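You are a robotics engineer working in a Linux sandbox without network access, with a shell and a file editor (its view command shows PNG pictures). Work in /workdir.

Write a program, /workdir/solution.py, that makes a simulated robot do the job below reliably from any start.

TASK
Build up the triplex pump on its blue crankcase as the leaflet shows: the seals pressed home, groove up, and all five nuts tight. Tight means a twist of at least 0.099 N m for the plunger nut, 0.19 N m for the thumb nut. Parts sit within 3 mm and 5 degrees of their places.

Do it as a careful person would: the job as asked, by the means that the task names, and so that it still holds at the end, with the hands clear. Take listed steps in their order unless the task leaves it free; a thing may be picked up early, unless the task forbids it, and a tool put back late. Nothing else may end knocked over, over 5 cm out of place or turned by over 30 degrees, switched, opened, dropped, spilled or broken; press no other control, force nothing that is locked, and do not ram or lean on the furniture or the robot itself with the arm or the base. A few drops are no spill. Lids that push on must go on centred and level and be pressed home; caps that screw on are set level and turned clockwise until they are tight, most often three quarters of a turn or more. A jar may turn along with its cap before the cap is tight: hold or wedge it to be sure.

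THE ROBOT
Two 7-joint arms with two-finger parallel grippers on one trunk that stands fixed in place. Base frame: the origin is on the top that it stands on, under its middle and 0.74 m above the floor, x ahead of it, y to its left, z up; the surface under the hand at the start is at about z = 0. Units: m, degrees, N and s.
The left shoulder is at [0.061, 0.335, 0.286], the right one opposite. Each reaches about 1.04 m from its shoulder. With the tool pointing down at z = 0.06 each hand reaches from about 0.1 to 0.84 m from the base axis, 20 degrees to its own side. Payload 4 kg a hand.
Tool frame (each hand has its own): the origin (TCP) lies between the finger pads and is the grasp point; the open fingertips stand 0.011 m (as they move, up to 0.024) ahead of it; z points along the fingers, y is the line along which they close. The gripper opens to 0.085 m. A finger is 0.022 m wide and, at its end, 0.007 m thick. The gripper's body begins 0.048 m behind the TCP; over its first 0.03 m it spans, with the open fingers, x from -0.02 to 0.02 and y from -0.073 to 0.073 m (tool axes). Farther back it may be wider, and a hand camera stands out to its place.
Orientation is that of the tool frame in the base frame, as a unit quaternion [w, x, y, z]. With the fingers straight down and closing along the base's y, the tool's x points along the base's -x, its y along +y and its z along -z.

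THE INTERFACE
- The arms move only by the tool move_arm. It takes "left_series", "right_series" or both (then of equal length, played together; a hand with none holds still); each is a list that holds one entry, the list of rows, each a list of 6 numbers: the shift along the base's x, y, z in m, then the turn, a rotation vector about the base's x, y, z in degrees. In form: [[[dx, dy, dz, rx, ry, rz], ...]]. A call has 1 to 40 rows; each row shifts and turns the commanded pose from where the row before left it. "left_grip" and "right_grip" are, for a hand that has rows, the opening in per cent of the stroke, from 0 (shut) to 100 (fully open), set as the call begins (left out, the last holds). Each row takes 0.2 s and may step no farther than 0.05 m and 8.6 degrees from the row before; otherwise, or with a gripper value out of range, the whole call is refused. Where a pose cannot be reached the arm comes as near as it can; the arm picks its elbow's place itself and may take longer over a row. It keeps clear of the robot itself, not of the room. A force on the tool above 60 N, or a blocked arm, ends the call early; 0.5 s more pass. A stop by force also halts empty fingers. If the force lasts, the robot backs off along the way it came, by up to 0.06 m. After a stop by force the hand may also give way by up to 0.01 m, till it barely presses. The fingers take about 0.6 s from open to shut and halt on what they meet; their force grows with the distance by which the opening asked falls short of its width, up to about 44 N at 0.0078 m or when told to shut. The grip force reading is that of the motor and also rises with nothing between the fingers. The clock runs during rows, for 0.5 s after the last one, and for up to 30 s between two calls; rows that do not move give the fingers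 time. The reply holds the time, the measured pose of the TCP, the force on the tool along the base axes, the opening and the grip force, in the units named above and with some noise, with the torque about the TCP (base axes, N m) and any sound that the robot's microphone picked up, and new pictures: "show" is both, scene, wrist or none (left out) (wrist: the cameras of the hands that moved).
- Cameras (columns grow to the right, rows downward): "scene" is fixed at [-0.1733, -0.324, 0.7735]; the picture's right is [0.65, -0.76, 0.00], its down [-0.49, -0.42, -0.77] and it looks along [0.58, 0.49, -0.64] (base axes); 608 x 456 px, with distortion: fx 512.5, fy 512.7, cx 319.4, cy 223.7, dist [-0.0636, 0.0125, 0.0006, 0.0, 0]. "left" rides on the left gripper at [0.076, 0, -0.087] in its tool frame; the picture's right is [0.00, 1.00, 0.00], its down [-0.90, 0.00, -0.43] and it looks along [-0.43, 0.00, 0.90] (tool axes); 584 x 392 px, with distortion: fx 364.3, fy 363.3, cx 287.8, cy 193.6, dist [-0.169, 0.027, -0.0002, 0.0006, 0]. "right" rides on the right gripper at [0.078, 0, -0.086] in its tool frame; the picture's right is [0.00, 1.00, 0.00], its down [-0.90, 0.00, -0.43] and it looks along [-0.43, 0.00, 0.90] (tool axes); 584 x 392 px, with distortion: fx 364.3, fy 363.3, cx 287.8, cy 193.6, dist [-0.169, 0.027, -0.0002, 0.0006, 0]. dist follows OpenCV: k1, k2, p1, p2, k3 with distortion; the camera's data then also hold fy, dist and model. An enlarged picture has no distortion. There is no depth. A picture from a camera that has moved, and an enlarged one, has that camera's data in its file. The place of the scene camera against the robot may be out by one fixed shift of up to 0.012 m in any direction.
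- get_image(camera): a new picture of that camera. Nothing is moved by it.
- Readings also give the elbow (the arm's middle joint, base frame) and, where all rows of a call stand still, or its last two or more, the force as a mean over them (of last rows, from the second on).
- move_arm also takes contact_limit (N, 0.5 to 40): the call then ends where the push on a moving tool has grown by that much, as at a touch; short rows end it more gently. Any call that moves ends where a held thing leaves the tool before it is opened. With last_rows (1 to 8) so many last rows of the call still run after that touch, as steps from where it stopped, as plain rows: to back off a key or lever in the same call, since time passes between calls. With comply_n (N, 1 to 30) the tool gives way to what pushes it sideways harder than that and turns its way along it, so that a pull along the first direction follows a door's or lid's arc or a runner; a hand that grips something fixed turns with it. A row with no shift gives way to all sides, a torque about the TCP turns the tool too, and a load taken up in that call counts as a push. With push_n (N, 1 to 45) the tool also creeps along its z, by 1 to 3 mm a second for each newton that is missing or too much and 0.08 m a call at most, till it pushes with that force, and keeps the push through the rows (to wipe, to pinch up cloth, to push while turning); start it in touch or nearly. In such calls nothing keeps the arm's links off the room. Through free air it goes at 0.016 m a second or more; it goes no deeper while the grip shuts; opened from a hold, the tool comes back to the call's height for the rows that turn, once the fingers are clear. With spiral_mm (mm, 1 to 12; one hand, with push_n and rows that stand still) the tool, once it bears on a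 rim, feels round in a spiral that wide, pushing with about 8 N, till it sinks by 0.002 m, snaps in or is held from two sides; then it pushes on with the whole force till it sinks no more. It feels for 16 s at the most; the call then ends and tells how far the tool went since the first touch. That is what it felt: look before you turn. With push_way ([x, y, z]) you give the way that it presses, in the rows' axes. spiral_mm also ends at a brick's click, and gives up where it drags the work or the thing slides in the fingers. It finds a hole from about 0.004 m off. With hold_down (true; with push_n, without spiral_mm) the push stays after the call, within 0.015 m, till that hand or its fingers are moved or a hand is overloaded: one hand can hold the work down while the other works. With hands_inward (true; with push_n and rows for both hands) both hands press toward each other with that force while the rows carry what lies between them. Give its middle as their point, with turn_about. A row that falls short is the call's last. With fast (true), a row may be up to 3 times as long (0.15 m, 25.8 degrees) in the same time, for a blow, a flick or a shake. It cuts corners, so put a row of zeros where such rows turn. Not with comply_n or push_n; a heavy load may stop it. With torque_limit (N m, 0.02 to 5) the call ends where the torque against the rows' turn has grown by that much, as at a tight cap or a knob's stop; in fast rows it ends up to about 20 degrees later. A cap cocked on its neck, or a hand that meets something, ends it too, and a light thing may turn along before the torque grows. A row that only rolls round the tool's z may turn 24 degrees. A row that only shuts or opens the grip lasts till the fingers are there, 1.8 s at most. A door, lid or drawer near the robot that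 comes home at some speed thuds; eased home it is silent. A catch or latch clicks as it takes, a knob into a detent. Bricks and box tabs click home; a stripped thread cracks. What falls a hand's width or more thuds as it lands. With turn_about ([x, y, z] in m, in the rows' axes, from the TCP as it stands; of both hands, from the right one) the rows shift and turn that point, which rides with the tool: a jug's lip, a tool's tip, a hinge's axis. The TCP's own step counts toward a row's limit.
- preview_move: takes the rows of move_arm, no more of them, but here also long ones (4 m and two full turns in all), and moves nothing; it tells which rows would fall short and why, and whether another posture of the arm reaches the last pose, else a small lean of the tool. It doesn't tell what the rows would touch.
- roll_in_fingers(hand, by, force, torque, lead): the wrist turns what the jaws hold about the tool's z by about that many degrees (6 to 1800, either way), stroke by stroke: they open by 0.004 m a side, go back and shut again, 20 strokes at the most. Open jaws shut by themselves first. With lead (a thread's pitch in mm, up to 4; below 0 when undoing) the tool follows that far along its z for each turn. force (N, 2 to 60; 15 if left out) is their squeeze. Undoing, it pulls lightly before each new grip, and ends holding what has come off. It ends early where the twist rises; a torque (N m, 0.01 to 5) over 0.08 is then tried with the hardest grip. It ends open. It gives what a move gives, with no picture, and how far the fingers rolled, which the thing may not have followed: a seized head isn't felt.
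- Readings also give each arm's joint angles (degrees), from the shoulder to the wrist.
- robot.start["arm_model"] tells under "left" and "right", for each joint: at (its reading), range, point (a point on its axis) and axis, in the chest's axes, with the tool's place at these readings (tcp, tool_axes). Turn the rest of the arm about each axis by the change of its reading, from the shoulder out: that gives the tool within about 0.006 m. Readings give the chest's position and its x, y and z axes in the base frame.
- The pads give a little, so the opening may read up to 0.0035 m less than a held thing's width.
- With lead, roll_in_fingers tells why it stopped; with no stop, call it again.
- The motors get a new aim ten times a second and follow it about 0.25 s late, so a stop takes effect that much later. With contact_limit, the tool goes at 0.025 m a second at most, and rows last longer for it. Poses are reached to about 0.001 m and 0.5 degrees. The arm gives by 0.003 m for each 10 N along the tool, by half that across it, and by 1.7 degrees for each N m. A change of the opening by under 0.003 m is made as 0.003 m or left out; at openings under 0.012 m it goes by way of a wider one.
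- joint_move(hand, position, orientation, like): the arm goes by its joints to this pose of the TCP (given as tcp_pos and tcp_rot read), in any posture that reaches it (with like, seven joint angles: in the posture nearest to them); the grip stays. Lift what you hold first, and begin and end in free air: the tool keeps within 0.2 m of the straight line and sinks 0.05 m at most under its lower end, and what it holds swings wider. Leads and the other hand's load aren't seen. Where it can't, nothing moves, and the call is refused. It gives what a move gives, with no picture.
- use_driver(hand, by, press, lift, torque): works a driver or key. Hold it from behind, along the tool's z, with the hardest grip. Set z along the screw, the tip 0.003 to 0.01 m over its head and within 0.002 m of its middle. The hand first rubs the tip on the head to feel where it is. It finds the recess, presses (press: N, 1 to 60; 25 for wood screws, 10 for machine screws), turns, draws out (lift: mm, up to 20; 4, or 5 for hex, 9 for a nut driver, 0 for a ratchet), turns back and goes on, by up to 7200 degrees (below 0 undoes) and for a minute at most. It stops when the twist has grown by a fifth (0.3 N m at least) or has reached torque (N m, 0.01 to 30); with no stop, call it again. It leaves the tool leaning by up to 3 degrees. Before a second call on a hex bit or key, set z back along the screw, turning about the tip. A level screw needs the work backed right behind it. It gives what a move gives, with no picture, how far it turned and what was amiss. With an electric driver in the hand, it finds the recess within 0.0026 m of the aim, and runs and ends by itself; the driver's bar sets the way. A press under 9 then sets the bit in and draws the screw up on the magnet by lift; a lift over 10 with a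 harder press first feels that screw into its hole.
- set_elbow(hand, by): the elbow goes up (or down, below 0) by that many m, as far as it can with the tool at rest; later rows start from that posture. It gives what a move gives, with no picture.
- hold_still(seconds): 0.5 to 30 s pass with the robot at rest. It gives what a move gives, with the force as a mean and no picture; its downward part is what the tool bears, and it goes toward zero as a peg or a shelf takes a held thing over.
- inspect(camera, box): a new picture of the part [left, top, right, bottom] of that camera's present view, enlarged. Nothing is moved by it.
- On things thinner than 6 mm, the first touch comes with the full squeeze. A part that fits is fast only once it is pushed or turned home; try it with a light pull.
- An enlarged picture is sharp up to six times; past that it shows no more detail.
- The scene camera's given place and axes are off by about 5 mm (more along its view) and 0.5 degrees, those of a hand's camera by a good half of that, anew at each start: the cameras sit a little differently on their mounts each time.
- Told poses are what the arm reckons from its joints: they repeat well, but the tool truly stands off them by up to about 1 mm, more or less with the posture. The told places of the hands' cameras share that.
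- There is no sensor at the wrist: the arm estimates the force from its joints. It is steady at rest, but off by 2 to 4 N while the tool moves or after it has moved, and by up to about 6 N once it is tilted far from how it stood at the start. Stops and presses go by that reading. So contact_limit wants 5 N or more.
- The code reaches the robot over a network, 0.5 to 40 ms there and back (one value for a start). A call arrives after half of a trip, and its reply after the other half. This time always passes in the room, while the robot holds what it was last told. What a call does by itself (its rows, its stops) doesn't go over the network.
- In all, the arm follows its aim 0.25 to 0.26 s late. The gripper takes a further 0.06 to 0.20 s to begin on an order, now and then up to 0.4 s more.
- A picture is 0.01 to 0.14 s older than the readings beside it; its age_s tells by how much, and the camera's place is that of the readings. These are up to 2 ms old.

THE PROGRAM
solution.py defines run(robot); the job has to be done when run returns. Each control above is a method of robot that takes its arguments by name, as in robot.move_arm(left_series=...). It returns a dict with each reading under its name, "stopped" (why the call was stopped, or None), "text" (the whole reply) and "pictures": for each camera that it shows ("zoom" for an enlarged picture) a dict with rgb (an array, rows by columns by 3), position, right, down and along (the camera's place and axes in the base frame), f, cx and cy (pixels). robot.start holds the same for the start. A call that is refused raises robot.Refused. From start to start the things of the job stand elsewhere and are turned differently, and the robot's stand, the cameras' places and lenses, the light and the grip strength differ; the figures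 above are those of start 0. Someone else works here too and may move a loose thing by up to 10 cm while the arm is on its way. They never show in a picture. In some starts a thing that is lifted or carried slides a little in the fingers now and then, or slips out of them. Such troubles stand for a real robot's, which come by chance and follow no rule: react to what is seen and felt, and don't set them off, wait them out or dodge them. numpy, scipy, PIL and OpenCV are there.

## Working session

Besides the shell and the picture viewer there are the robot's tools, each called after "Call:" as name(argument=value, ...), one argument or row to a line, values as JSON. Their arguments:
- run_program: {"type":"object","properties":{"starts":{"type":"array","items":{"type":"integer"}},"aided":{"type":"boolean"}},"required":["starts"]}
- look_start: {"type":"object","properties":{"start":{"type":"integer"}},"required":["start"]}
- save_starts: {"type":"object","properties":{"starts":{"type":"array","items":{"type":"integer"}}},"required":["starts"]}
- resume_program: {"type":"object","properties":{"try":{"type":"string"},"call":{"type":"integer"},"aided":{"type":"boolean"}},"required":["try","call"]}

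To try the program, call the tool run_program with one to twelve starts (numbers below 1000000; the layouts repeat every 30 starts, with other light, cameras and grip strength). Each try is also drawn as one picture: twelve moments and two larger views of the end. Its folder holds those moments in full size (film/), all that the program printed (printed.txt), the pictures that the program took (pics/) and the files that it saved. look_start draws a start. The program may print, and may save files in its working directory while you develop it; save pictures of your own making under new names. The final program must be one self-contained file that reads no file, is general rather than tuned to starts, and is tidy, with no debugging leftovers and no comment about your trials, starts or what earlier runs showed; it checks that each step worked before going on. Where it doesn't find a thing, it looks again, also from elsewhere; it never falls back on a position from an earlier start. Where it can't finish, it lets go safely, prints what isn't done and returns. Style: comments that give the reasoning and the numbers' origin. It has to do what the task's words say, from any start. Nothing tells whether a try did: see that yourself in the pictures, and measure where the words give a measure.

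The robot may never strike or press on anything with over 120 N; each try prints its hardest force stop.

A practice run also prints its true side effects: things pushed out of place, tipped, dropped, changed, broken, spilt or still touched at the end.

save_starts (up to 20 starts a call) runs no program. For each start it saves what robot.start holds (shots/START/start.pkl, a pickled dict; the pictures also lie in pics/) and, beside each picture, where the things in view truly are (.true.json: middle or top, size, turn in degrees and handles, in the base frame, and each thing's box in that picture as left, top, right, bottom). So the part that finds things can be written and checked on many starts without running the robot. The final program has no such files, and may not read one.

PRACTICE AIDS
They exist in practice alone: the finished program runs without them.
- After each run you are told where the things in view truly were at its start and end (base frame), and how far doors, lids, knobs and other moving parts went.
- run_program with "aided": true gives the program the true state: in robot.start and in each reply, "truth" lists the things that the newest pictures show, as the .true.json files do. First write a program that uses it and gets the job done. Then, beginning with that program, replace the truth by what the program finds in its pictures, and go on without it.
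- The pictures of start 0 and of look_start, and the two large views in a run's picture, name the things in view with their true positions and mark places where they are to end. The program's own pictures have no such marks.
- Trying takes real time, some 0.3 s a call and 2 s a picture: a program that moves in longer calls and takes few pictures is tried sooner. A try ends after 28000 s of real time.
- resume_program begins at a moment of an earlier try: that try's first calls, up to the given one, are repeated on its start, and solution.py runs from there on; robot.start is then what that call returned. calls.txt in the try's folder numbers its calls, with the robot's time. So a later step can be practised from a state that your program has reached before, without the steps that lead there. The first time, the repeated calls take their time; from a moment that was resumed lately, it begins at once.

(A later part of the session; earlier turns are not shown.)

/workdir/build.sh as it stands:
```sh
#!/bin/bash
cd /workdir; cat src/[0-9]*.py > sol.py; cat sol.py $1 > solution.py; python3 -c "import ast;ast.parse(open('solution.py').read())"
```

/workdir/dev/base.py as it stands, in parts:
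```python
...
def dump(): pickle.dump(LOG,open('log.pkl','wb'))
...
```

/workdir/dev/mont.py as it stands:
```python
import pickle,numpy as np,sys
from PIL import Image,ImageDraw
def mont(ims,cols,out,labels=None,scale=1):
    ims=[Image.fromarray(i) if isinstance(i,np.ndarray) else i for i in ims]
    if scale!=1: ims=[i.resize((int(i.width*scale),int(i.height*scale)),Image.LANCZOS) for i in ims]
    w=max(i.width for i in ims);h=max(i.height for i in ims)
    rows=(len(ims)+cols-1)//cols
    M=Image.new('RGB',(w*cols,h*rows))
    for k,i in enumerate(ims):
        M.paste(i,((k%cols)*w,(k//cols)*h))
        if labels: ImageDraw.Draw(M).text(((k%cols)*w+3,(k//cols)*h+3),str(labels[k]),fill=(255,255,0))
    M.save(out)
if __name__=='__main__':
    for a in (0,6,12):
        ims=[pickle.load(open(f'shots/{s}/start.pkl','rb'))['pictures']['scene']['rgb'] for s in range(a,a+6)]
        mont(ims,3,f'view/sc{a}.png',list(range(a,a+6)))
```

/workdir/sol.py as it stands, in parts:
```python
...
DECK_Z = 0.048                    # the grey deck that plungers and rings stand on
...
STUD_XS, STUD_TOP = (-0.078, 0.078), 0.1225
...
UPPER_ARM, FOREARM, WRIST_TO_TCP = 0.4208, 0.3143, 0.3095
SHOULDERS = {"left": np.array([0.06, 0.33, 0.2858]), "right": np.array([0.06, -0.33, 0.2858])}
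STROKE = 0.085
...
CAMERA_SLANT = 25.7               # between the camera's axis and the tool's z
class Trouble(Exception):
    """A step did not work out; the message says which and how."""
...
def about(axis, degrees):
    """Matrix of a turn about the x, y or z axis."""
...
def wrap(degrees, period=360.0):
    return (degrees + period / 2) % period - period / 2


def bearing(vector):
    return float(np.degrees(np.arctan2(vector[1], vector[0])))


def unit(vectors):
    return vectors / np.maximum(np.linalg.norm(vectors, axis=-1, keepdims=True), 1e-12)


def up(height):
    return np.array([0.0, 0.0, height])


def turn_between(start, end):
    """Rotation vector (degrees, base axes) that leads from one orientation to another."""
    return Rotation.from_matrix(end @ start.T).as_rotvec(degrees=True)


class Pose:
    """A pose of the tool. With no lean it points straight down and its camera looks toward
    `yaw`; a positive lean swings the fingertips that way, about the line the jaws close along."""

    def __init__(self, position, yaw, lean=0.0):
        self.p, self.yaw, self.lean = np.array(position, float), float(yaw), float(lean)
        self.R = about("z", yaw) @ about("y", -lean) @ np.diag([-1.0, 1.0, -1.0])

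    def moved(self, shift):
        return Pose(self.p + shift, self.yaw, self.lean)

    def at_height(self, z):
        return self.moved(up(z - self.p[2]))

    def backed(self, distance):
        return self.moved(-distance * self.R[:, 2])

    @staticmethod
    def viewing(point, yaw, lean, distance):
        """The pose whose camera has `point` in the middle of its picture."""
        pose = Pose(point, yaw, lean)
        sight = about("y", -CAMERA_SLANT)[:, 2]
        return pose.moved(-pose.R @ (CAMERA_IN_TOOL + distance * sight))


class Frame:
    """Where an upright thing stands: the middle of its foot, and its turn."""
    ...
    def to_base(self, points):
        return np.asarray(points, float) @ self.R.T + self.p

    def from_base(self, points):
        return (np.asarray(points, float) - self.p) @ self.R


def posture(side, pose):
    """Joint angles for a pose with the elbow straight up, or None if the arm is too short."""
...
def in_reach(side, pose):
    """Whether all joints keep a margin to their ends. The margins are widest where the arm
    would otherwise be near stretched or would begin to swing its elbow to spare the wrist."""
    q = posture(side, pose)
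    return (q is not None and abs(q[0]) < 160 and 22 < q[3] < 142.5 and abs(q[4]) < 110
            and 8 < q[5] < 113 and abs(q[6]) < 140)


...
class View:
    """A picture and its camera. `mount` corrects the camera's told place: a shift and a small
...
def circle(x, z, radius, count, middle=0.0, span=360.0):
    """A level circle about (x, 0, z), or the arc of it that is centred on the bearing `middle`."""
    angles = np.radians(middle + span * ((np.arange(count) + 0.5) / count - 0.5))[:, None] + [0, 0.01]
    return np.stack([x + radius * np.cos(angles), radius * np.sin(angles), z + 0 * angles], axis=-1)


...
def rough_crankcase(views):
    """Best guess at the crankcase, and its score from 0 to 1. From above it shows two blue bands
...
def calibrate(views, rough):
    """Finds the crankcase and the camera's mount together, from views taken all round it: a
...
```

```bash
cd /workdir && python3 - <<'EOF'
p='src/10_base.py';s=open(p).read()
s=s.replace('''    @staticmethod
    def viewing(''','''    @staticmethod
    def nearest_to(position, axes):
        """The pose that leaves out the little sideways tilt which measured axes have."""
        yaw = bearing(axes[:, 1]) - 90
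        ahead = axes[:, 2] @ about("z", yaw)
        return Pose(position, yaw, bearing([-ahead[2], ahead[0]]))

    @staticmethod
    def viewing(''')
open(p,'w').write(s)
EOF
cat > src/50_space.py <<'EOF'


# ---------------------------------------------------------------------------------------------
# Room for the hand

def fingertip(opening):
    """How far the fingertips stand ahead of the TCP: each finger swings on a link of 0.057 m."""
    return 0.0243 - 0.057 + np.sqrt(0.057 ** 2 - (opening / 2 - 0.0055) ** 2)


def hand_boxes(opening):
    """The hand's outline as boxes in the tool frame, with y folded to one side. Each row holds
    the least and greatest x and y and the foremost z; all boxes reach back to the wrist."""
    half, tip = opening / 2, fingertip(opening)
    return np.array([[-0.011, 0.011, half, half + 0.007, tip],            # fingertip
                     [-0.011, 0.011, half, half + 0.013, tip - 0.007],    # finger
                     [-0.018, 0.018, -1.0, half + 0.040, tip - 0.044],    # links
                     [-0.038, 0.038, -1.0, 0.075, -0.045],                # body
                     [-0.055, 0.100, -1.0, 0.020, -0.082],                # camera and plug
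                     [-0.050, 0.080, -1.0, 0.050, -0.135]])               # wrist module


def clearance(pose, boxes, points):
    """Least distance between the hand and any of the points; zero where they touch."""
    x, y, z = ((points - pose.p) @ pose.R).T
    near = (np.abs(x) < 0.2) & (np.abs(y) < 0.2) & (z > -WRIST_TO_TCP - 0.05)
    x, y, z = x[near, None], np.abs(y[near, None]), z[near, None]
    gaps = [np.maximum(boxes[:, 0] - x, x - boxes[:, 1]), np.maximum(boxes[:, 2] - y, y - boxes[:, 3]),
            z - boxes[:, 4]]
    return float(np.sqrt(sum(np.maximum(gap, 0) ** 2 for gap in gaps).min(initial=0.01)))


def slab(xs, ys, zs, step=0.01):
    """Points that fill a box; each of xs, ys and zs is a pair of bounds."""
    ticks = [np.linspace(low, high, int(np.ceil((high - low) / step)) + 1) for low, high in (xs, ys, zs)]
    return np.stack(np.meshgrid(*ticks), axis=-1).reshape(-1, 3)


def robot_points():
    """The robot's fixed parts: the column under each arm, and the trunk's foot, bracket and pole."""
    rings = [circle(0, z, 0.050 if z < 0.18 else 0.075, 24)[:, 0] + shoulder * [1, 1, 0]
             for shoulder in SHOULDERS.values() for z in np.arange(0.0, 0.37, 0.02)]
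    rings += [circle(-0.16 * z, z, 0.025, 10)[:, 0] for z in np.arange(0.12, 0.8, 0.02)]
    return np.vstack([*rings, circle(0, 0.05, 0.052, 30)[:, 0], slab((-0.11, 0.07), (-0.03, 0.03), (0.115, 0.115))])


def crankcase_points(case):
    """The tops of the crankcase's plate, body and shaft, and of all that gets built on it."""
    return case.to_base(np.vstack([slab((-0.12, 0.12), (-0.062, 0.062), (0.012, 0.012), 0.006),
                                   slab((-0.093, 0.093), (-0.047, 0.047), (DECK_Z, DECK_Z), 0.006),
                                   slab((-0.125, 0.125), (-0.012, 0.012), (0.04, 0.04), 0.006),
                                   slab((-0.09, 0.09), (-0.02, 0.02), (STUD_TOP, STUD_TOP))]))
EOF
cat > src/60_arm.py <<'EOF'


# ---------------------------------------------------------------------------------------------
# Moving an arm

ROW_SHIFT, ROW_TURN, ROWS_A_CALL = 0.045, 8.0, 40         # a little under the interface's limits


def arc(side, start, end):
    """Poses, about a row apart, that lead round the shoulder from one pose to another. The yaw
    goes the way that does not pass the wrist's end stop, where the camera faces the shoulder."""
    def polar(pose):
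        out = pose.p - SHOULDERS[side]
        return np.array([bearing(out), np.hypot(*out[:2]), out[2], (pose.yaw - bearing(out)) % 360, pose.lean])

    first, change = polar(start), polar(end) - polar(start)
    length = np.hypot(np.radians(change[0]) * (first[1] + max(change[1], 0)), np.hypot(*change[1:3]))
    turn = np.hypot(change[0] + change[3], change[4])
    count = int(max(length / ROW_SHIFT, turn / ROW_TURN, abs(change[0]) / ROW_TURN)) + 1
    return [Pose(SHOULDERS[side] + about("z", way) @ [radius, 0, height], way + yaw, lean)
            for way, radius, height, yaw, lean in first + np.linspace(0, 1, count + 1)[1:, None] * change]


def straight(start, end, step=ROW_SHIFT):
    yaw, lean = wrap(end.yaw - start.yaw), end.lean - start.lean
    count = int(max(np.linalg.norm(end.p - start.p) / step, np.hypot(yaw, lean) / ROW_TURN)) + 1
    return [Pose(start.p + k * (end.p - start.p), start.yaw + k * yaw, start.lean + k * lean)
            for k in np.linspace(0, 1, count + 1)[1:]]


class Arm:
    def __init__(self, robot, side):
        self.robot, self.side = robot, side
        self.mount, self.opening = np.zeros(6), STROKE
        self.take(robot.start)
        self.resume()

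    def take(self, reply):
        self.reply = reply
        w, x, y, z = self.read("tcp_rot")
        self.p, self.R = np.array(self.read("tcp_pos")), Rotation.from_quat([x, y, z, w]).as_matrix()

    def read(self, name):
        return self.reply[f"{self.side}_{name}"]

    def resume(self):
        """Rows count from the commanded pose, which a stop or a built-in move leaves at the hand."""
        self.aim_p, self.aim_R = self.p, self.R
        self.pose = Pose.nearest_to(self.p, self.R)

    def follow(self, poses, opening=None, **options):
        """Goes through the poses, one to a row. Returns why it stopped early, or None."""
        if opening is not None:
            self.opening = opening
            options[f"{self.side}_grip"] = float(np.clip(100 * opening / STROKE, 0, 100))
        for first in range(0, len(poses), ROWS_A_CALL):
            rows = []
            for pose in poses[first:first + ROWS_A_CALL]:
                rows.append([float(v) for v in (*(pose.p - self.aim_p), *turn_between(self.aim_R, pose.R))])
                self.pose, self.aim_p, self.aim_R = pose, pose.p, pose.R
            self.take(self.robot.move_arm(**{f"{self.side}_series": [rows]}, **options))
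            if self.reply["stopped"]:
                self.resume()
                return self.reply["stopped"]
        return None

    def arrived(self):
        return (np.linalg.norm(self.p - self.pose.p) < 0.004
                and np.linalg.norm(turn_between(self.R, self.pose.R)) < 2)

    def swing(self, pose):
        """Goes by the joints, which also sets the elbow straight up."""
        x, y, z, w = Rotation.from_matrix(pose.R).as_quat()
        try:
            self.take(self.robot.joint_move(hand=self.side, position=pose.p.tolist(), orientation=[w, x, y, z],
                                            like=posture(self.side, pose).tolist()))
        except self.robot.Refused as refusal:
            raise Trouble(f"the {self.side} arm finds no way: {refusal}")
        self.pose, self.aim_p, self.aim_R = pose, pose.p, pose.R
        if not self.arrived():
            self.resume()
            raise Trouble(f"the {self.side} arm was held up: {self.reply['stopped']}")

    def draw_in(self):
        """Rises and comes back from over the leaflet, since a move by the joints may sink."""
        out = (self.p - SHOULDERS[self.side]) * [1, 1, 0]
        place = SHOULDERS[self.side] * [1, 1, 0] + 0.38 * unit(out) + up(0.38)
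        self.follow(straight(self.pose, self.pose.at_height(max(self.p[2], 0.33)))
                    + straight(self.pose.at_height(max(self.p[2], 0.33)), Pose(place, self.pose.yaw)))

    def look(self):
        return View(self.robot.get_image(camera=self.side)["pictures"][self.side], self.mount)
EOF
cat > src/70_job.py <<'EOF'


# ---------------------------------------------------------------------------------------------
# The job

OVER_ALL = 0.31                   # TCP height that clears the leaflet, the tallest thing on the bench
FENCE = 0.33                      # leaflet and wall stand behind the crankcase: the hand goes no further


class Job:
    def __init__(self, robot):
        self.robot = robot
        self.case, score = rough_crankcase([View(picture) for picture in robot.start["pictures"].values()])
        self.face_robot()
        near, far = sorted(SHOULDERS, key=lambda side: np.linalg.norm(SHOULDERS[side] - self.case.p))
        self.arm, self.spare = Arm(robot, near), Arm(robot, far)
        self.views = []

    def face_robot(self):
        """The crankcase is the same from both sides; its y is taken to point to the robot's side."""
        if self.case.from_base(up(0))[1] < 0:
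            self.case = Frame(self.case.p, self.case.yaw + 180)

    def fixed_points(self):
        fence = self.case.to_base(slab((-0.9, 0.9), (-FENCE, -FENCE), (0.0, 0.7), 0.03))
        return np.vstack([robot_points(), crankcase_points(self.case), fence])

    def raise_spare(self):
        """One arm does it all. The other points up, where nothing else ever gets to."""
        shoulder = SHOULDERS[self.spare.side]
        way = bearing(self.case.to_base([0, 0.15, 0]) - shoulder)
        self.spare.draw_in()
        self.spare.swing(Pose(shoulder + about("z", way) @ [0.42, 0, 0.70], way + 180, -105))

    def vantage(self, point, height):
        """A pose at that height from which the camera looks at a point, as steeply as it can."""
        points, boxes, options = self.fixed_points(), hand_boxes(STROKE), []
        for yaw in range(0, 360, 15):
            for lean in range(-50, 21, 10):
                pose = Pose.viewing(point, yaw, lean, 0.0)
                sight = pose.R @ about("y", -CAMERA_SLANT)[:, 2]
                pose = pose.moved(sight * (height - pose.p[2]) / sight[2])
                if in_reach(self.arm.side, pose):
                    cost = abs(lean + CAMERA_SLANT) + 0.7 * len(arc(self.arm.side, self.arm.pose, pose))
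                    options.append((cost, pose))
        for _, pose in sorted(options, key=lambda option: option[0]):
            if clearance(pose, boxes, points) > 0.03:
                return pose
        return None

    def go(self, pose):
        arm = self.arm
        path = arc(arm.side, arm.pose, pose)
        print('go', posture(arm.side, pose).round(), len(path), 'unreachable rows', sum(not in_reach(arm.side, p) for p in path),
              'clear', round(min(clearance(p, hand_boxes(STROKE), self.fixed_points()) for p in path), 3))
        arm.follow(path + [pose])
        if not arm.arrived():
            print('SHORT', arm.p - pose.p)
            arm.resume()
            arm.swing(pose)

    def find_crankcase(self):
        arm = self.arm
        arm.draw_in()
        ring = [Pose.viewing(self.case.p + up(0.05), yaw, 0, 0.27) for yaw in range(0, 360, 5)]
        ring = sorted((pose for pose in ring if in_reach(arm.side, pose) and in_reach(arm.side, pose.at_height(OVER_ALL))), key=lambda pose: posture(arm.side, pose)[6])
        if arm.read("joint angles")[6] > 0:
            ring.reverse()
        arm.swing(ring[0].at_height(OVER_ALL))
        views = [arm.look()]
        self.case, score = rough_crankcase(views)
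        self.face_robot()
        for k in np.linspace(0, len(ring) - 1, 4).astype(int):
            self.go(Pose.viewing(self.case.p + up(0.05), ring[k].yaw, 0, 0.27))
            views.append(arm.look())
        self.case, arm.mount, share = calibrate(views, self.case)
        print('case', score, self.case.p, self.case.yaw, arm.mount * 1000, share)
        self.views += views
        self.go(arm.pose.at_height(OVER_ALL))

    def survey(self):
        spots = [(0.0, -0.05), (-0.3, -0.08), (-0.3, 0.18), (0.0, 0.2), (0.3, 0.18), (0.3, -0.08)]
        for x, y in spots:
            pose = self.vantage(self.case.to_base([x, y, 0]), OVER_ALL)
            if pose:
                self.go(pose)
                self.views.append(self.arm.look())


def run(robot):
    job = Job(robot)
    job.raise_spare()
    job.find_crankcase()
    job.survey()
EOF
cat > dev/harness.py <<'EOF'


# ---- development harness (not part of the final program)
import pickle as _pickle, time as _time, traceback as _tb
np.set_printoptions(precision=4, suppress=True, linewidth=200)
_run = run
class _Spy:
    def __init__(s, robot):
        s._r = robot; s.start = robot.start; s.Refused = robot.Refused; s.log = []; s.t = 0
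        s.log.append(('start', {}, s._slim(robot.start)))
    def _slim(s, o):
        o = dict(o); o['pictures'] = {c: {k: v for k, v in p.items() if k != 'rgb'} for c, p in o.get('pictures', {}).items()}
        return o
    def __getattr__(s, name):
        def call(**k):
            t0 = _time.time()
            try: o = getattr(s._r, name)(**k)
            except s.Refused as e:
                print('   REFUSED', name, e); raise
            s.log.append((name, k, s._slim(o)))
            h = k.get('hand') or ('left' if 'left_series' in k else 'right')
            if h + '_tcp_pos' in o and name not in ('get_image', 'inspect'):
                ex = [x for x in o['text'].split('\n') if x.startswith(('heard', 'fingers', 'strokes'))]
                n = len(k[h + '_series'][0]) if name == 'move_arm' else ''
                print(f"   #{len(s.log)-1} {name[:5]} {h[0]}{n} t{o['t']} p{np.array(o[h+'_tcp_pos'])} F{np.array(o[h+'_contact_force'])} Tz{o[h+'_ft_torque'][2]} w{o[h+'_width']} q{np.round(o[h+'_joint angles']).astype(int)}", (o['stopped'] or '')[:110], *ex)
            return o
        return call
def run(robot):
    spy = _Spy(robot); t0 = _time.time(); globals()['SPY'] = spy
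    try: _run(spy)
    except Exception: _tb.print_exc(file=__import__('sys').stdout)
    finally:
        _pickle.dump(spy.log, open('log.pkl', 'wb')); print('real', round(_time.time() - t0), 'from', _time.strftime('%H:%M:%S', _time.gmtime(t0)))
EOF
./build.sh dev/harness.py && cat > dev/t6.py <<'EOF'
import sys;sys.path[:0]=['.','dev']
from sol import *
np.set_printoptions(precision=2,suppress=True)
for side in SHOULDERS:
  for way in (-50,45):
    print(posture(side,Pose(SHOULDERS[side] + about("z", way) @ [0.42, 0, 0.70], way + 180, -105)))
EOF
python3 dev/t6.py
```

```text
[ 50.   -15.09   0.    62.27   0.    27.81  -0.  ]
[-45.   -15.09   0.    62.27  -0.    27.81   0.  ]
[-50.   -15.09   0.    62.27  -0.    27.81   0.  ]
[ 45.   -15.09   0.    62.27   0.    27.81  -0.  ]
```

Call:
run_program(
  starts=[1,4,16],
  aided=true,
)

```text
start 1: the program ran to its end; ended at 44 s after 26 calls; force stops 0; side effects: none; picture: runs/010_start1/film.png
truly, at the start (base frame, m): ceramic plunger middle [0.434, 0.381, 0.02], turned -117.0 degrees; brass ring middle [0.182, 0.397, 0.005], turned -101.0 degrees; ceramic plunger middle [0.283, 0.336, 0.02], turned 23.0 degrees; brass ring middle [0.254, 0.231, 0.005], turned -124.0 degrees; ceramic plunger middle [0.194, 0.24, 0.02], turned -52.0 degrees; brass ring middle [0.224, -0.098, 0.005], turned 126.0 degrees; pump manifold middle [0.412, 0.039, 0.028], turned -87.0 degrees; plunger nut middle [0.389, 0.636, 0.007], turned -75.0 degrees; plunger seal middle [0.479, 0.146, 0.005], turned -93.0 degrees; plunger nut middle [0.479, 0.429, 0.007], turned -104.0 degrees; plunger seal middle [0.133, 0.071, 0.005], turned 179.0 degrees; plunger nut middle [0.28, 0.556, 0.007], turned -12.0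 degrees; plunger seal middle [0.476, -0.036, 0.005], turned -159.0 degrees; thumb nut middle [0.352, 0.583, 0.007], turned -96.0 degrees; thumb nut middle [0.462, 0.257, 0.007], turned -70.0 degrees; push pin middle [0.347, -0.135, 0.016], turned -90.0 degrees
truly, at the end (base frame, m): ceramic plunger middle [0.434, 0.381, 0.02], turned -117.0 degrees; brass ring middle [0.182, 0.397, 0.005], turned -101.0 degrees; ceramic plunger middle [0.283, 0.336, 0.02], turned 23.0 degrees; brass ring middle [0.254, 0.231, 0.005], turned -124.0 degrees; ceramic plunger middle [0.194, 0.24, 0.02], turned -52.0 degrees; brass ring middle [0.224, -0.098, 0.005], turned 126.0 degrees; pump manifold middle [0.412, 0.039, 0.028], turned -87.0 degrees; plunger nut middle [0.389, 0.636, 0.007], turned -75.0 degrees; plunger seal middle [0.479, 0.146, 0.005], turned -93.0 degrees; plunger nut middle [0.479, 0.429, 0.007], turned -104.0 degrees; plunger seal middle [0.133, 0.071, 0.005], turned 179.0 degrees; plunger nut middle [0.28, 0.556, 0.007], turned -12.0 degrees; plunger seal middle [0.476, -0.036, 0.005], turned -159.0 degrees; thumb nut middle [0.352, 0.583, 0.007], turned -96.0 degrees; thumb nut middle [0.462, 0.257, 0.007], turned -70.0 degrees; leaflet middle [0.616, 0.287, 0.133], turned -87.0 degrees
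 F[-2.6 -1.1  3.7] Tz-0.49 w0.0853 q[ 73 -15  -1  62  -4  28   3] 
   #3 move_ l2 t10.8 p[0.3896 0.519  0.3795] F[ 1.4  0.4 -0.9] Tz0.21 w0.0853 q[  -9    9   25   84   -4   88 -146] 
   #4 joint l t12.7 p[0.3341 0.2953 0.3103] F[ 0.6  0.  -1.9] Tz0.23 w0.0853 q[  12   -4    4  110    0   74 -138] 
go [   7.    3.    0.  124.    0.   53. -137.] 3 unreachable rows 0 clear 0.074
   #6 move_ l4 t14.4 p[0.3307 0.2993 0.2068] F[ 0.6 -0.5 -2. ] Tz0.11 w0.0853 q[  11    3    4  124    0   53 -136] 
go [  7.  11.   0. 115.   0.  54. -42.] 12 unreachable rows 0 clear 0.074
   #8 move_ l13 t17.6 p[0.3903 0.2918 0.2066] F[ 1.6 -1.  -1.4] Tz0.11 w0.0853 q[ -1  11  -8 115   2  54 -43] 
go [ 17.  10.   0. 115.   0.  54.  43.] 12 unreachable rows 0 clear 0.074
   #10 move_ l13 t20.8 p[0.3768 0.233  0.2069] F[ 0.3 -0.9 -1.2] Tz0.2 w0.0853 q[ -4  12 -25 114   6  55  36] 
go [ 17.   3.   0. 124.   0.  53. 138.] 12 unreachable rows 0 clear 0.074
   #12 move_ l13 t24.0 p[0.3209 0.251  0.2063] F[ 1.1 -0.6 -0.6] Tz0.0 w0.0853 q[-19   5 -38 123   4  53 134] 
case 0.6185643672943115 [0.3597 0.2698 0.    ] 90.18295468873598 [1.6625 0.5322 4.4588 0.3003 4.7116 2.1968] 0.8356097560975609
go [ 17.  -4.   0. 110.   0.  74. 138.] 3 unreachable rows 0 clear 0.1
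   #14 move_ l4 t26.5 p[0.3205 0.2514 0.3099] F[ 0.1 -1.4 -1.5] Tz0.1 w0.0853 q[-22  -4 -35 109  -2  74 142] 
go [ -2.  17.   0.  89. -13.  89. 139.] 4 unreachable rows 0 clear 0.1
   #15 move_ l5 t28.1 p[0.4108 0.2716 0.3095] F[ 0.3 -1.3 -1.3] Tz0.19 w0.0853 q[-27  21 -34  88  -4  87 129] 
go [ 20.  30.   0.  73. -30.  83. 105.] 7 unreachable rows 0 clear 0.053
   #17 move_ l8 t31.2 p[0.4686 0.0186 0.3096] F[ 0.9 -0.7 -1.2] Tz-0.07 w0.0853 q[  1  34 -34  72 -12  78  92] 
go [ 43.  21.   0.  88. -25.  88. 126.] 6 unreachable rows 0 clear 0.078
   #19 move_ l7 t34.0 p[ 0.234  -0.0164  0.3102] F[-0.2 -0.6 -2.1] Tz0.02 w0.0853 q[ 12  28 -49  87  -8  82 108] 
go [ 31. -27.   0. 126.  -2.  72.  14.] 16 unreachable rows 0 clear 0.033
   #21 move_ l17 t38.0 p[0.1981 0.231  0.3104] F[ 0.9 -0.2 -1.9] Tz0.22 w0.0853 q[-34 -35 -24 125 -22  83  60] 
go [-108.  -30.    0.  133.  -29.   65.   73.] 13 unreachable rows 0 clear 0.032
   #23 move_ l14 t41.5 p[0.1393 0.5304 0.3106] F[ 1.9  0.4 -0.2] Tz0.37 w0.0853 q[-70 -33  15 134 -13  56  46] 
go [-55.   1.   0. 113. -31.  52.  71.] 7 unreachable rows 0 clear 0.062
   #25 move_ l8 t43.8 p[0.384  0.5704 0.3101] F[ 0.4  1.3 -0.6] Tz0.32 w0.0853 q[-41   0  14 114 -32  52  72] 
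real 52 from 07:22:58

start 4: the program ran to its end; ended at 45 s after 26 calls; force stops 0; side effects: none; picture: runs/010_start4/film.png
truly, at the start (base frame, m): ceramic plunger middle [0.171, -0.36, 0.02], turned -25.0 degrees; brass ring middle [0.598, -0.273, 0.005], turned -108.0 degrees; ceramic plunger middle [0.269, -0.155, 0.02], turned 111.0 degrees; brass ring middle [0.477, -0.517, 0.005], turned -90.0 degrees; ceramic plunger middle [0.299, 0.056, 0.02], turned -75.0 degrees; brass ring middle [0.215, -0.319, 0.005], turned 0.0 degrees; pump manifold middle [0.676, -0.395, 0.028], turned -49.0 degrees; plunger nut middle [0.35, -0.464, 0.007], turned -121.0 degrees; plunger seal middle [0.293, -0.353, 0.005], turned 113.0 degrees; plunger nut middle [0.294, -0.08, 0.007], turned 130.0 degrees; plunger seal middle [0.426, -0.459, 0.005], turned -59.0 degrees; plunger nut middle [0.35, -0.363, 0.007], turned 173.0 degrees; plunger seal middle [0.448, -0.133, 0.005], turned -32.0 degrees; thumb nut middle [0.195, 0.071, 0.007], turned -156.0 degrees; leaflet middle [0.607, -0.072, 0.133], turned -45.0 degrees; safety catch middle [0.665, -0.605, 0.01], turned -45.0 degrees
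truly, at the end (base frame, m): ceramic plunger middle [0.171, -0.36, 0.02], turned -25.0 degrees; brass ring middle [0.598, -0.273, 0.005], turned -108.0 degrees; ceramic plunger middle [0.269, -0.155, 0.02], turned 111.0 degrees; brass ring middle [0.477, -0.517, 0.005], turned -90.0 degrees; ceramic plunger middle [0.299, 0.056, 0.02], turned -75.0 degrees; brass ring middle [0.215, -0.319, 0.005], turned 0.0 degrees; pump manifold middle [0.676, -0.395, 0.028], turned -49.0 degrees; plunger nut middle [0.35, -0.464, 0.007], turned -121.0 degrees; plunger seal middle [0.293, -0.353, 0.005], turned 113.0 degrees; plunger nut middle [0.294, -0.08, 0.007], turned 130.0 degrees; plunger seal middle [0.426, -0.459, 0.005], turned -59.0 degrees; plunger nut middle [0.35, -0.363, 0.007], turned 173.0 degrees; plunger seal middle [0.448, -0.133, 0.005], turned -32.0 degrees; thumb nut middle [0.034, -0.163, 0.007], turned -20.0 degrees; thumb nut middle [0.195, 0.071, 0.007], turned -156.0 degrees
0  62  -2  28   1] 
   #3 move_ r4 t11.8 p[ 0.3858 -0.5257  0.3799] F[ 1.  -1.   0.5] Tz-0.16 w0.0853 q[  -2    9   36   84   -6   88 -142] 
   #4 joint r t14.1 p[ 0.3936 -0.2935  0.31  ] F[ 0.7 -1.3  1.7] Tz-0.09 w0.0853 q[   9    4    3  101    0   74 -136] 
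go [   6.   11.    0.  115.   -0.   54. -136.] 3 unreachable rows 0 clear 0.074
   #6 move_ r4 t15.8 p[ 0.3914 -0.2938  0.2066] F[ 0.3 -0.4  1.2] Tz-0.23 w0.0853 q[   8   11    3  115    0   54 -136] 
go [  6.  17.   0. 106.  -0.  57. -46.] 12 unreachable rows 0 clear 0.074
   #8 move_ r13 t19.0 p[ 0.4472 -0.2889  0.2062] F[0.  0.5 0.7] Tz-0.11 w0.0853 q[ -5  18 -14 105   5  57 -51] 
go [ 15.  18.   0. 105.  -0.  57.  40.] 12 unreachable rows 0 clear 0.074
   #10 move_ r13 t22.2 p[ 0.4395 -0.2304  0.2065] F[ 1.1 -0.5 -0.1] Tz-0.29 w0.0853 q[-14  22 -38 104  15  58  25] 
go [ 15.  11.   0. 115.  -0.  54. 135.] 12 unreachable rows 0 clear 0.074
   #12 move_ r13 t25.3 p[ 0.3821 -0.243   0.2063] F[ 1.1 -0.7 -0.1] Tz-0.2 w0.0853 q[-36  24 -67 114  25  59 108] 
case 0.7032390832901001 [ 0.4184 -0.2616 -0.    ] 135.2251473945597 [-3.3363  3.3401 -1.8766  0.2725  4.8083  3.1886] 0.7941463414634147
go [ 15.   4.   0. 102.  -0.  74. 135.] 3 unreachable rows 0 clear 0.1
   #14 move_ r4 t27.7 p[ 0.3818 -0.2426  0.3097] F[ 0.7 -0.5  0. ] Tz-0.08 w0.0853 q[-46  16 -75 100  16  76 117] 
go [ -5.  34.   0.  66. -19. 103. 139.] 5 unreachable rows 2 clear 0.1
   #15 move_ r6 t29.5 p[ 0.4931 -0.2654  0.3103] F[ 0.3 -0.9  0.3] Tz-0.34 w0.0853 q[-31  46 -61  65  11 100 112] 
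go [-27.  51.   0.  33. -30. 101.  97.] 8 unreachable rows 0 clear 0.1
   #17 move_ r9 t31.9 p[ 0.6736 -0.4696  0.3096] F[ 0.9 -1.2  1.4] Tz-0.1 w0.0853 q[-37  56 -46  32   7  98  85] 
go [-55.  22.   0.  86. -32.  72.  95.] 7 unreachable rows 0 clear 0.1
   #19 move_ r8 t34.2 p[ 0.4568 -0.6281  0.31  ] F[ 1.9 -1.2  0. ] Tz0.02 w0.0853 q[-85  30 -48  85  -8  65  76] 
go [-59.   5.   0. 109. -21.  88. 139.] 6 unreachable rows 0 clear 0.089
   #21 move_ r7 t36.3 p[ 0.2641 -0.4567  0.3104] F[ 3.2 -0.7 -0.3] Tz-0.07 w0.0853 q[-118   15  -71  108  -12   84  124] 
go [ 83. -22.   0. 123.   8.  73. -55.] 13 unreachable rows 0 clear 0.034
   #23 move_ r14 t43.1 p[ 0.1255 -0.1509  0.3098] F[ 1.5 -0.6  0.2] Tz0.02 w0.0853 q[-28 -50 -33 122 -30  93  30] 
go [ 90.  -1.   0. 115.  33.  62. -90.] 4 unreachable rows 0 clear 0.058
   #25 move_ r5 t45.1 p[ 0.2089 -0.008   0.3095] F[ 0.8 -1.  -0.1] Tz-0.02 w0.0853 q[-39 -62 -51 113 -49  79   6] 
real 55 from 07:22:58

start 16: the program ran to its end; ended at 43 s after 26 calls; force stops 0; side effects: none; picture: runs/010_start16/film.png
truly, at the start (base frame, m): brass ring middle [0.279, -0.415, 0.005], turned -140.0 degrees; ceramic plunger middle [0.024, -0.115, 0.02], turned 176.0 degrees; brass ring middle [0.244, -0.23, 0.005], turned -40.0 degrees; ceramic plunger middle [0.43, -0.102, 0.02], turned -86.0 degrees; brass ring middle [0.551, -0.42, 0.005], turned -139.0 degrees; pump manifold middle [0.709, -0.266, 0.028], turned -115.0 degrees; plunger nut middle [0.149, 0.029, 0.007], turned 69.0 degrees; plunger seal middle [0.488, -0.305, 0.005], turned 167.0 degrees; plunger nut middle [0.323, -0.389, 0.007], turned 127.0 degrees; plunger seal middle [0.496, -0.183, 0.005], turned -108.0 degrees; plunger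 nut middle [0.364, -0.063, 0.007], turned -150.0 degrees; plunger seal middle [0.413, -0.588, 0.005], turned 140.0 degrees; thumb nut middle [0.165, -0.11, 0.007], turned 19.0 degrees; thumb nut middle [0.151, -0.219, 0.007], turned -37.0 degrees; leaflet middle [0.552, -0.025, 0.133], turned -45.0 degrees; safety catch middle [0.594, -0.535, 0.01], turned -45.0 degrees
truly, at the end (base frame, m): brass ring middle [0.279, -0.415, 0.005], turned -140.0 degrees; ceramic plunger middle [0.024, -0.115, 0.02], turned 176.0 degrees; brass ring middle [0.244, -0.23, 0.005], turned -40.0 degrees; ceramic plunger middle [0.43, -0.102, 0.02], turned -86.0 degrees; brass ring middle [0.551, -0.42, 0.005], turned -139.0 degrees; pump manifold middle [0.709, -0.266, 0.028], turned -115.0 degrees; plunger nut middle [0.149, 0.029, 0.007], turned 69.0 degrees; plunger seal middle [0.488, -0.305, 0.005], turned 167.0 degrees; plunger nut middle [0.323, -0.389, 0.007], turned 127.0 degrees; plunger seal middle [0.496, -0.183, 0.005], turned -108.0 degrees; plunger nut middle [0.364, -0.063, 0.007], turned -150.0 degrees; plunger seal middle [0.413, -0.588, 0.005], turned 140.0 degrees; thumb nut middle [0.165, -0.11, 0.007], turned 19.0 degrees; thumb nut middle [0.151, -0.219, 0.007], turned -37.0 degrees
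41 w0.0853 q[ 70 -15  -1  62  -4  28   3] 
   #3 move_ r2 t11.3 p[ 0.4105 -0.4761  0.3801] F[ 0.  -0.1 -0.5] Tz0.02 w0.0853 q[  25   12   62   85  -11   89 -144] 
   #4 joint r t14.8 p[ 0.3396 -0.2322  0.3097] F[ 1.   0.  -0.2] Tz-0.1 w0.0853 q[  28   -1    9  107    0   74 -139] 
go [  22.    5.    0.  122.   -0.   53. -142.] 3 unreachable rows 3 clear 0.074
   #6 move_ r4 t16.6 p[ 0.3279 -0.22    0.2069] F[1.1 0.  0.2] Tz-0.1 w0.0853 q[  28    5    7  122   -1   53 -141] 
go [ 22.  13.   0. 112.  -0.  55. -47.] 12 unreachable rows 0 clear 0.074
   #8 move_ r13 t19.7 p[ 0.3838 -0.2019  0.207 ] F[0.3 0.6 1.2] Tz-0.13 w0.0853 q[ 18  13  -4 112   1  55 -48] 
go [ 31.  13.   0. 112.  -0.  55.  39.] 12 unreachable rows 0 clear 0.074
   #10 move_ r13 t22.9 p[ 0.3612 -0.1474  0.2068] F[ 1.6 -0.9  0.2] Tz0.04 w0.0853 q[ 12  14 -23 111   7  55  32] 
go [ 32.   6.   0. 121.  -0.  53. 133.] 12 unreachable rows 0 clear 0.074
   #12 move_ r13 t26.1 p[ 0.3093 -0.1749  0.2068] F[2.3 1.4 0. ] Tz-0.05 w0.0853 q[ -5   8 -40 120   7  53 126] 
case 0.6964834928512573 [ 0.3481 -0.1901 -0.    ] 134.81955275127777 [-2.0422  0.3433 -3.2128  4.1773  0.9728  1.5405] 0.8356097560975609
go [ 32.  -1.   0. 107.  -0.  74. 133.] 3 unreachable rows 0 clear 0.1
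   #14 move_ r4 t28.6 p[ 0.3086 -0.1748  0.3099] F[ 0.7  0.5 -0.8] Tz-0.08 w0.0853 q[ -8   0 -39 106   0  74 134] 
go [  3.  24.   0.  83. -22.  94. 134.] 6 unreachable rows 0 clear 0.1
   #15 move_ r7 t30.6 p[ 0.4225 -0.1941  0.3096] F[0.1 0.5 0. ] Tz0.1 w0.0853 q[-16  27 -30  82 -12  90 123] 
go [-24.  34.   0.  66. -30.  86. 102.] 8 unreachable rows 0 clear 0.1
   #17 move_ r9 t33.0 p[ 0.6016 -0.4007  0.3096] F[ 1.   0.3 -0.1] Tz0.18 w0.0853 q[-31  36 -15  65 -21  84  97] 
go [-58.  10.   0. 103. -32.  69. 100.] 7 unreachable rows 0 clear 0.1
   #19 move_ r8 t35.3 p[ 0.3834 -0.5574  0.3098] F[ 0.7 -0.2 -1.1] Tz-0.06 w0.0853 q[-60  10  -2 103 -32  69 100] 
go [ -0. -23.   0. 124.   3.  69. -15.] 7 unreachable rows 0 clear 0.057
   #21 move_ r8 t37.7 p[ 0.2574 -0.345   0.31  ] F[ 0.6  0.4 -0.3] Tz-0.13 w0.0853 q[-70 -33 -31 123 -21  77  30] 
go [123. -22.   0. 126.  16.  64. -53.] 14 unreachable rows 0 clear 0.041
   #23 move_ r15 t41.4 p[ 0.0082 -0.1054  0.3097] F[ 2.2  0.3 -0.6] Tz0.21 w0.0853 q[ -9 -61 -25 125 -41 101  57] 
go [ 93.  -4.   0. 118.  30.  49. -65.] 6 unreachable rows 0 clear 0.004
   #25 move_ r7 t43.4 p[0.1544 0.0397 0.3095] F[ 1.  -1.5 -0.8] Tz0.11 w0.0853 q[-40 -66 -43 116 -63  92  38] 
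real 54 from 07:23:01
```

```bash
cd /workdir && python3 - <<'EOF'
import sys;sys.path[:0]=['.','dev']
from mont import *
import glob
ims=[Image.open(f) for r in ('010_start4','010_start16') for f in sorted(glob.glob(f'runs/{r}/pics/*.png'))[-6:]]
mont(ims,3,'view/a.png')
EOF
ls runs/010_start4/pics
```

```text
000_left.json
000_left.png
000_right.json
000_right.png
000_scene.json
000_scene.png
006_right.json
006_right.png
009_right.json
009_right.png
011_right.json
011_right.png
014_right.json
014_right.png
016_right.json
016_right.png
020_right.json
020_right.png
022_right.json
022_right.png
025_right.json
025_right.png
027_right.json
027_right.png
030_right.json
030_right.png
032_right.json
032_right.png
```

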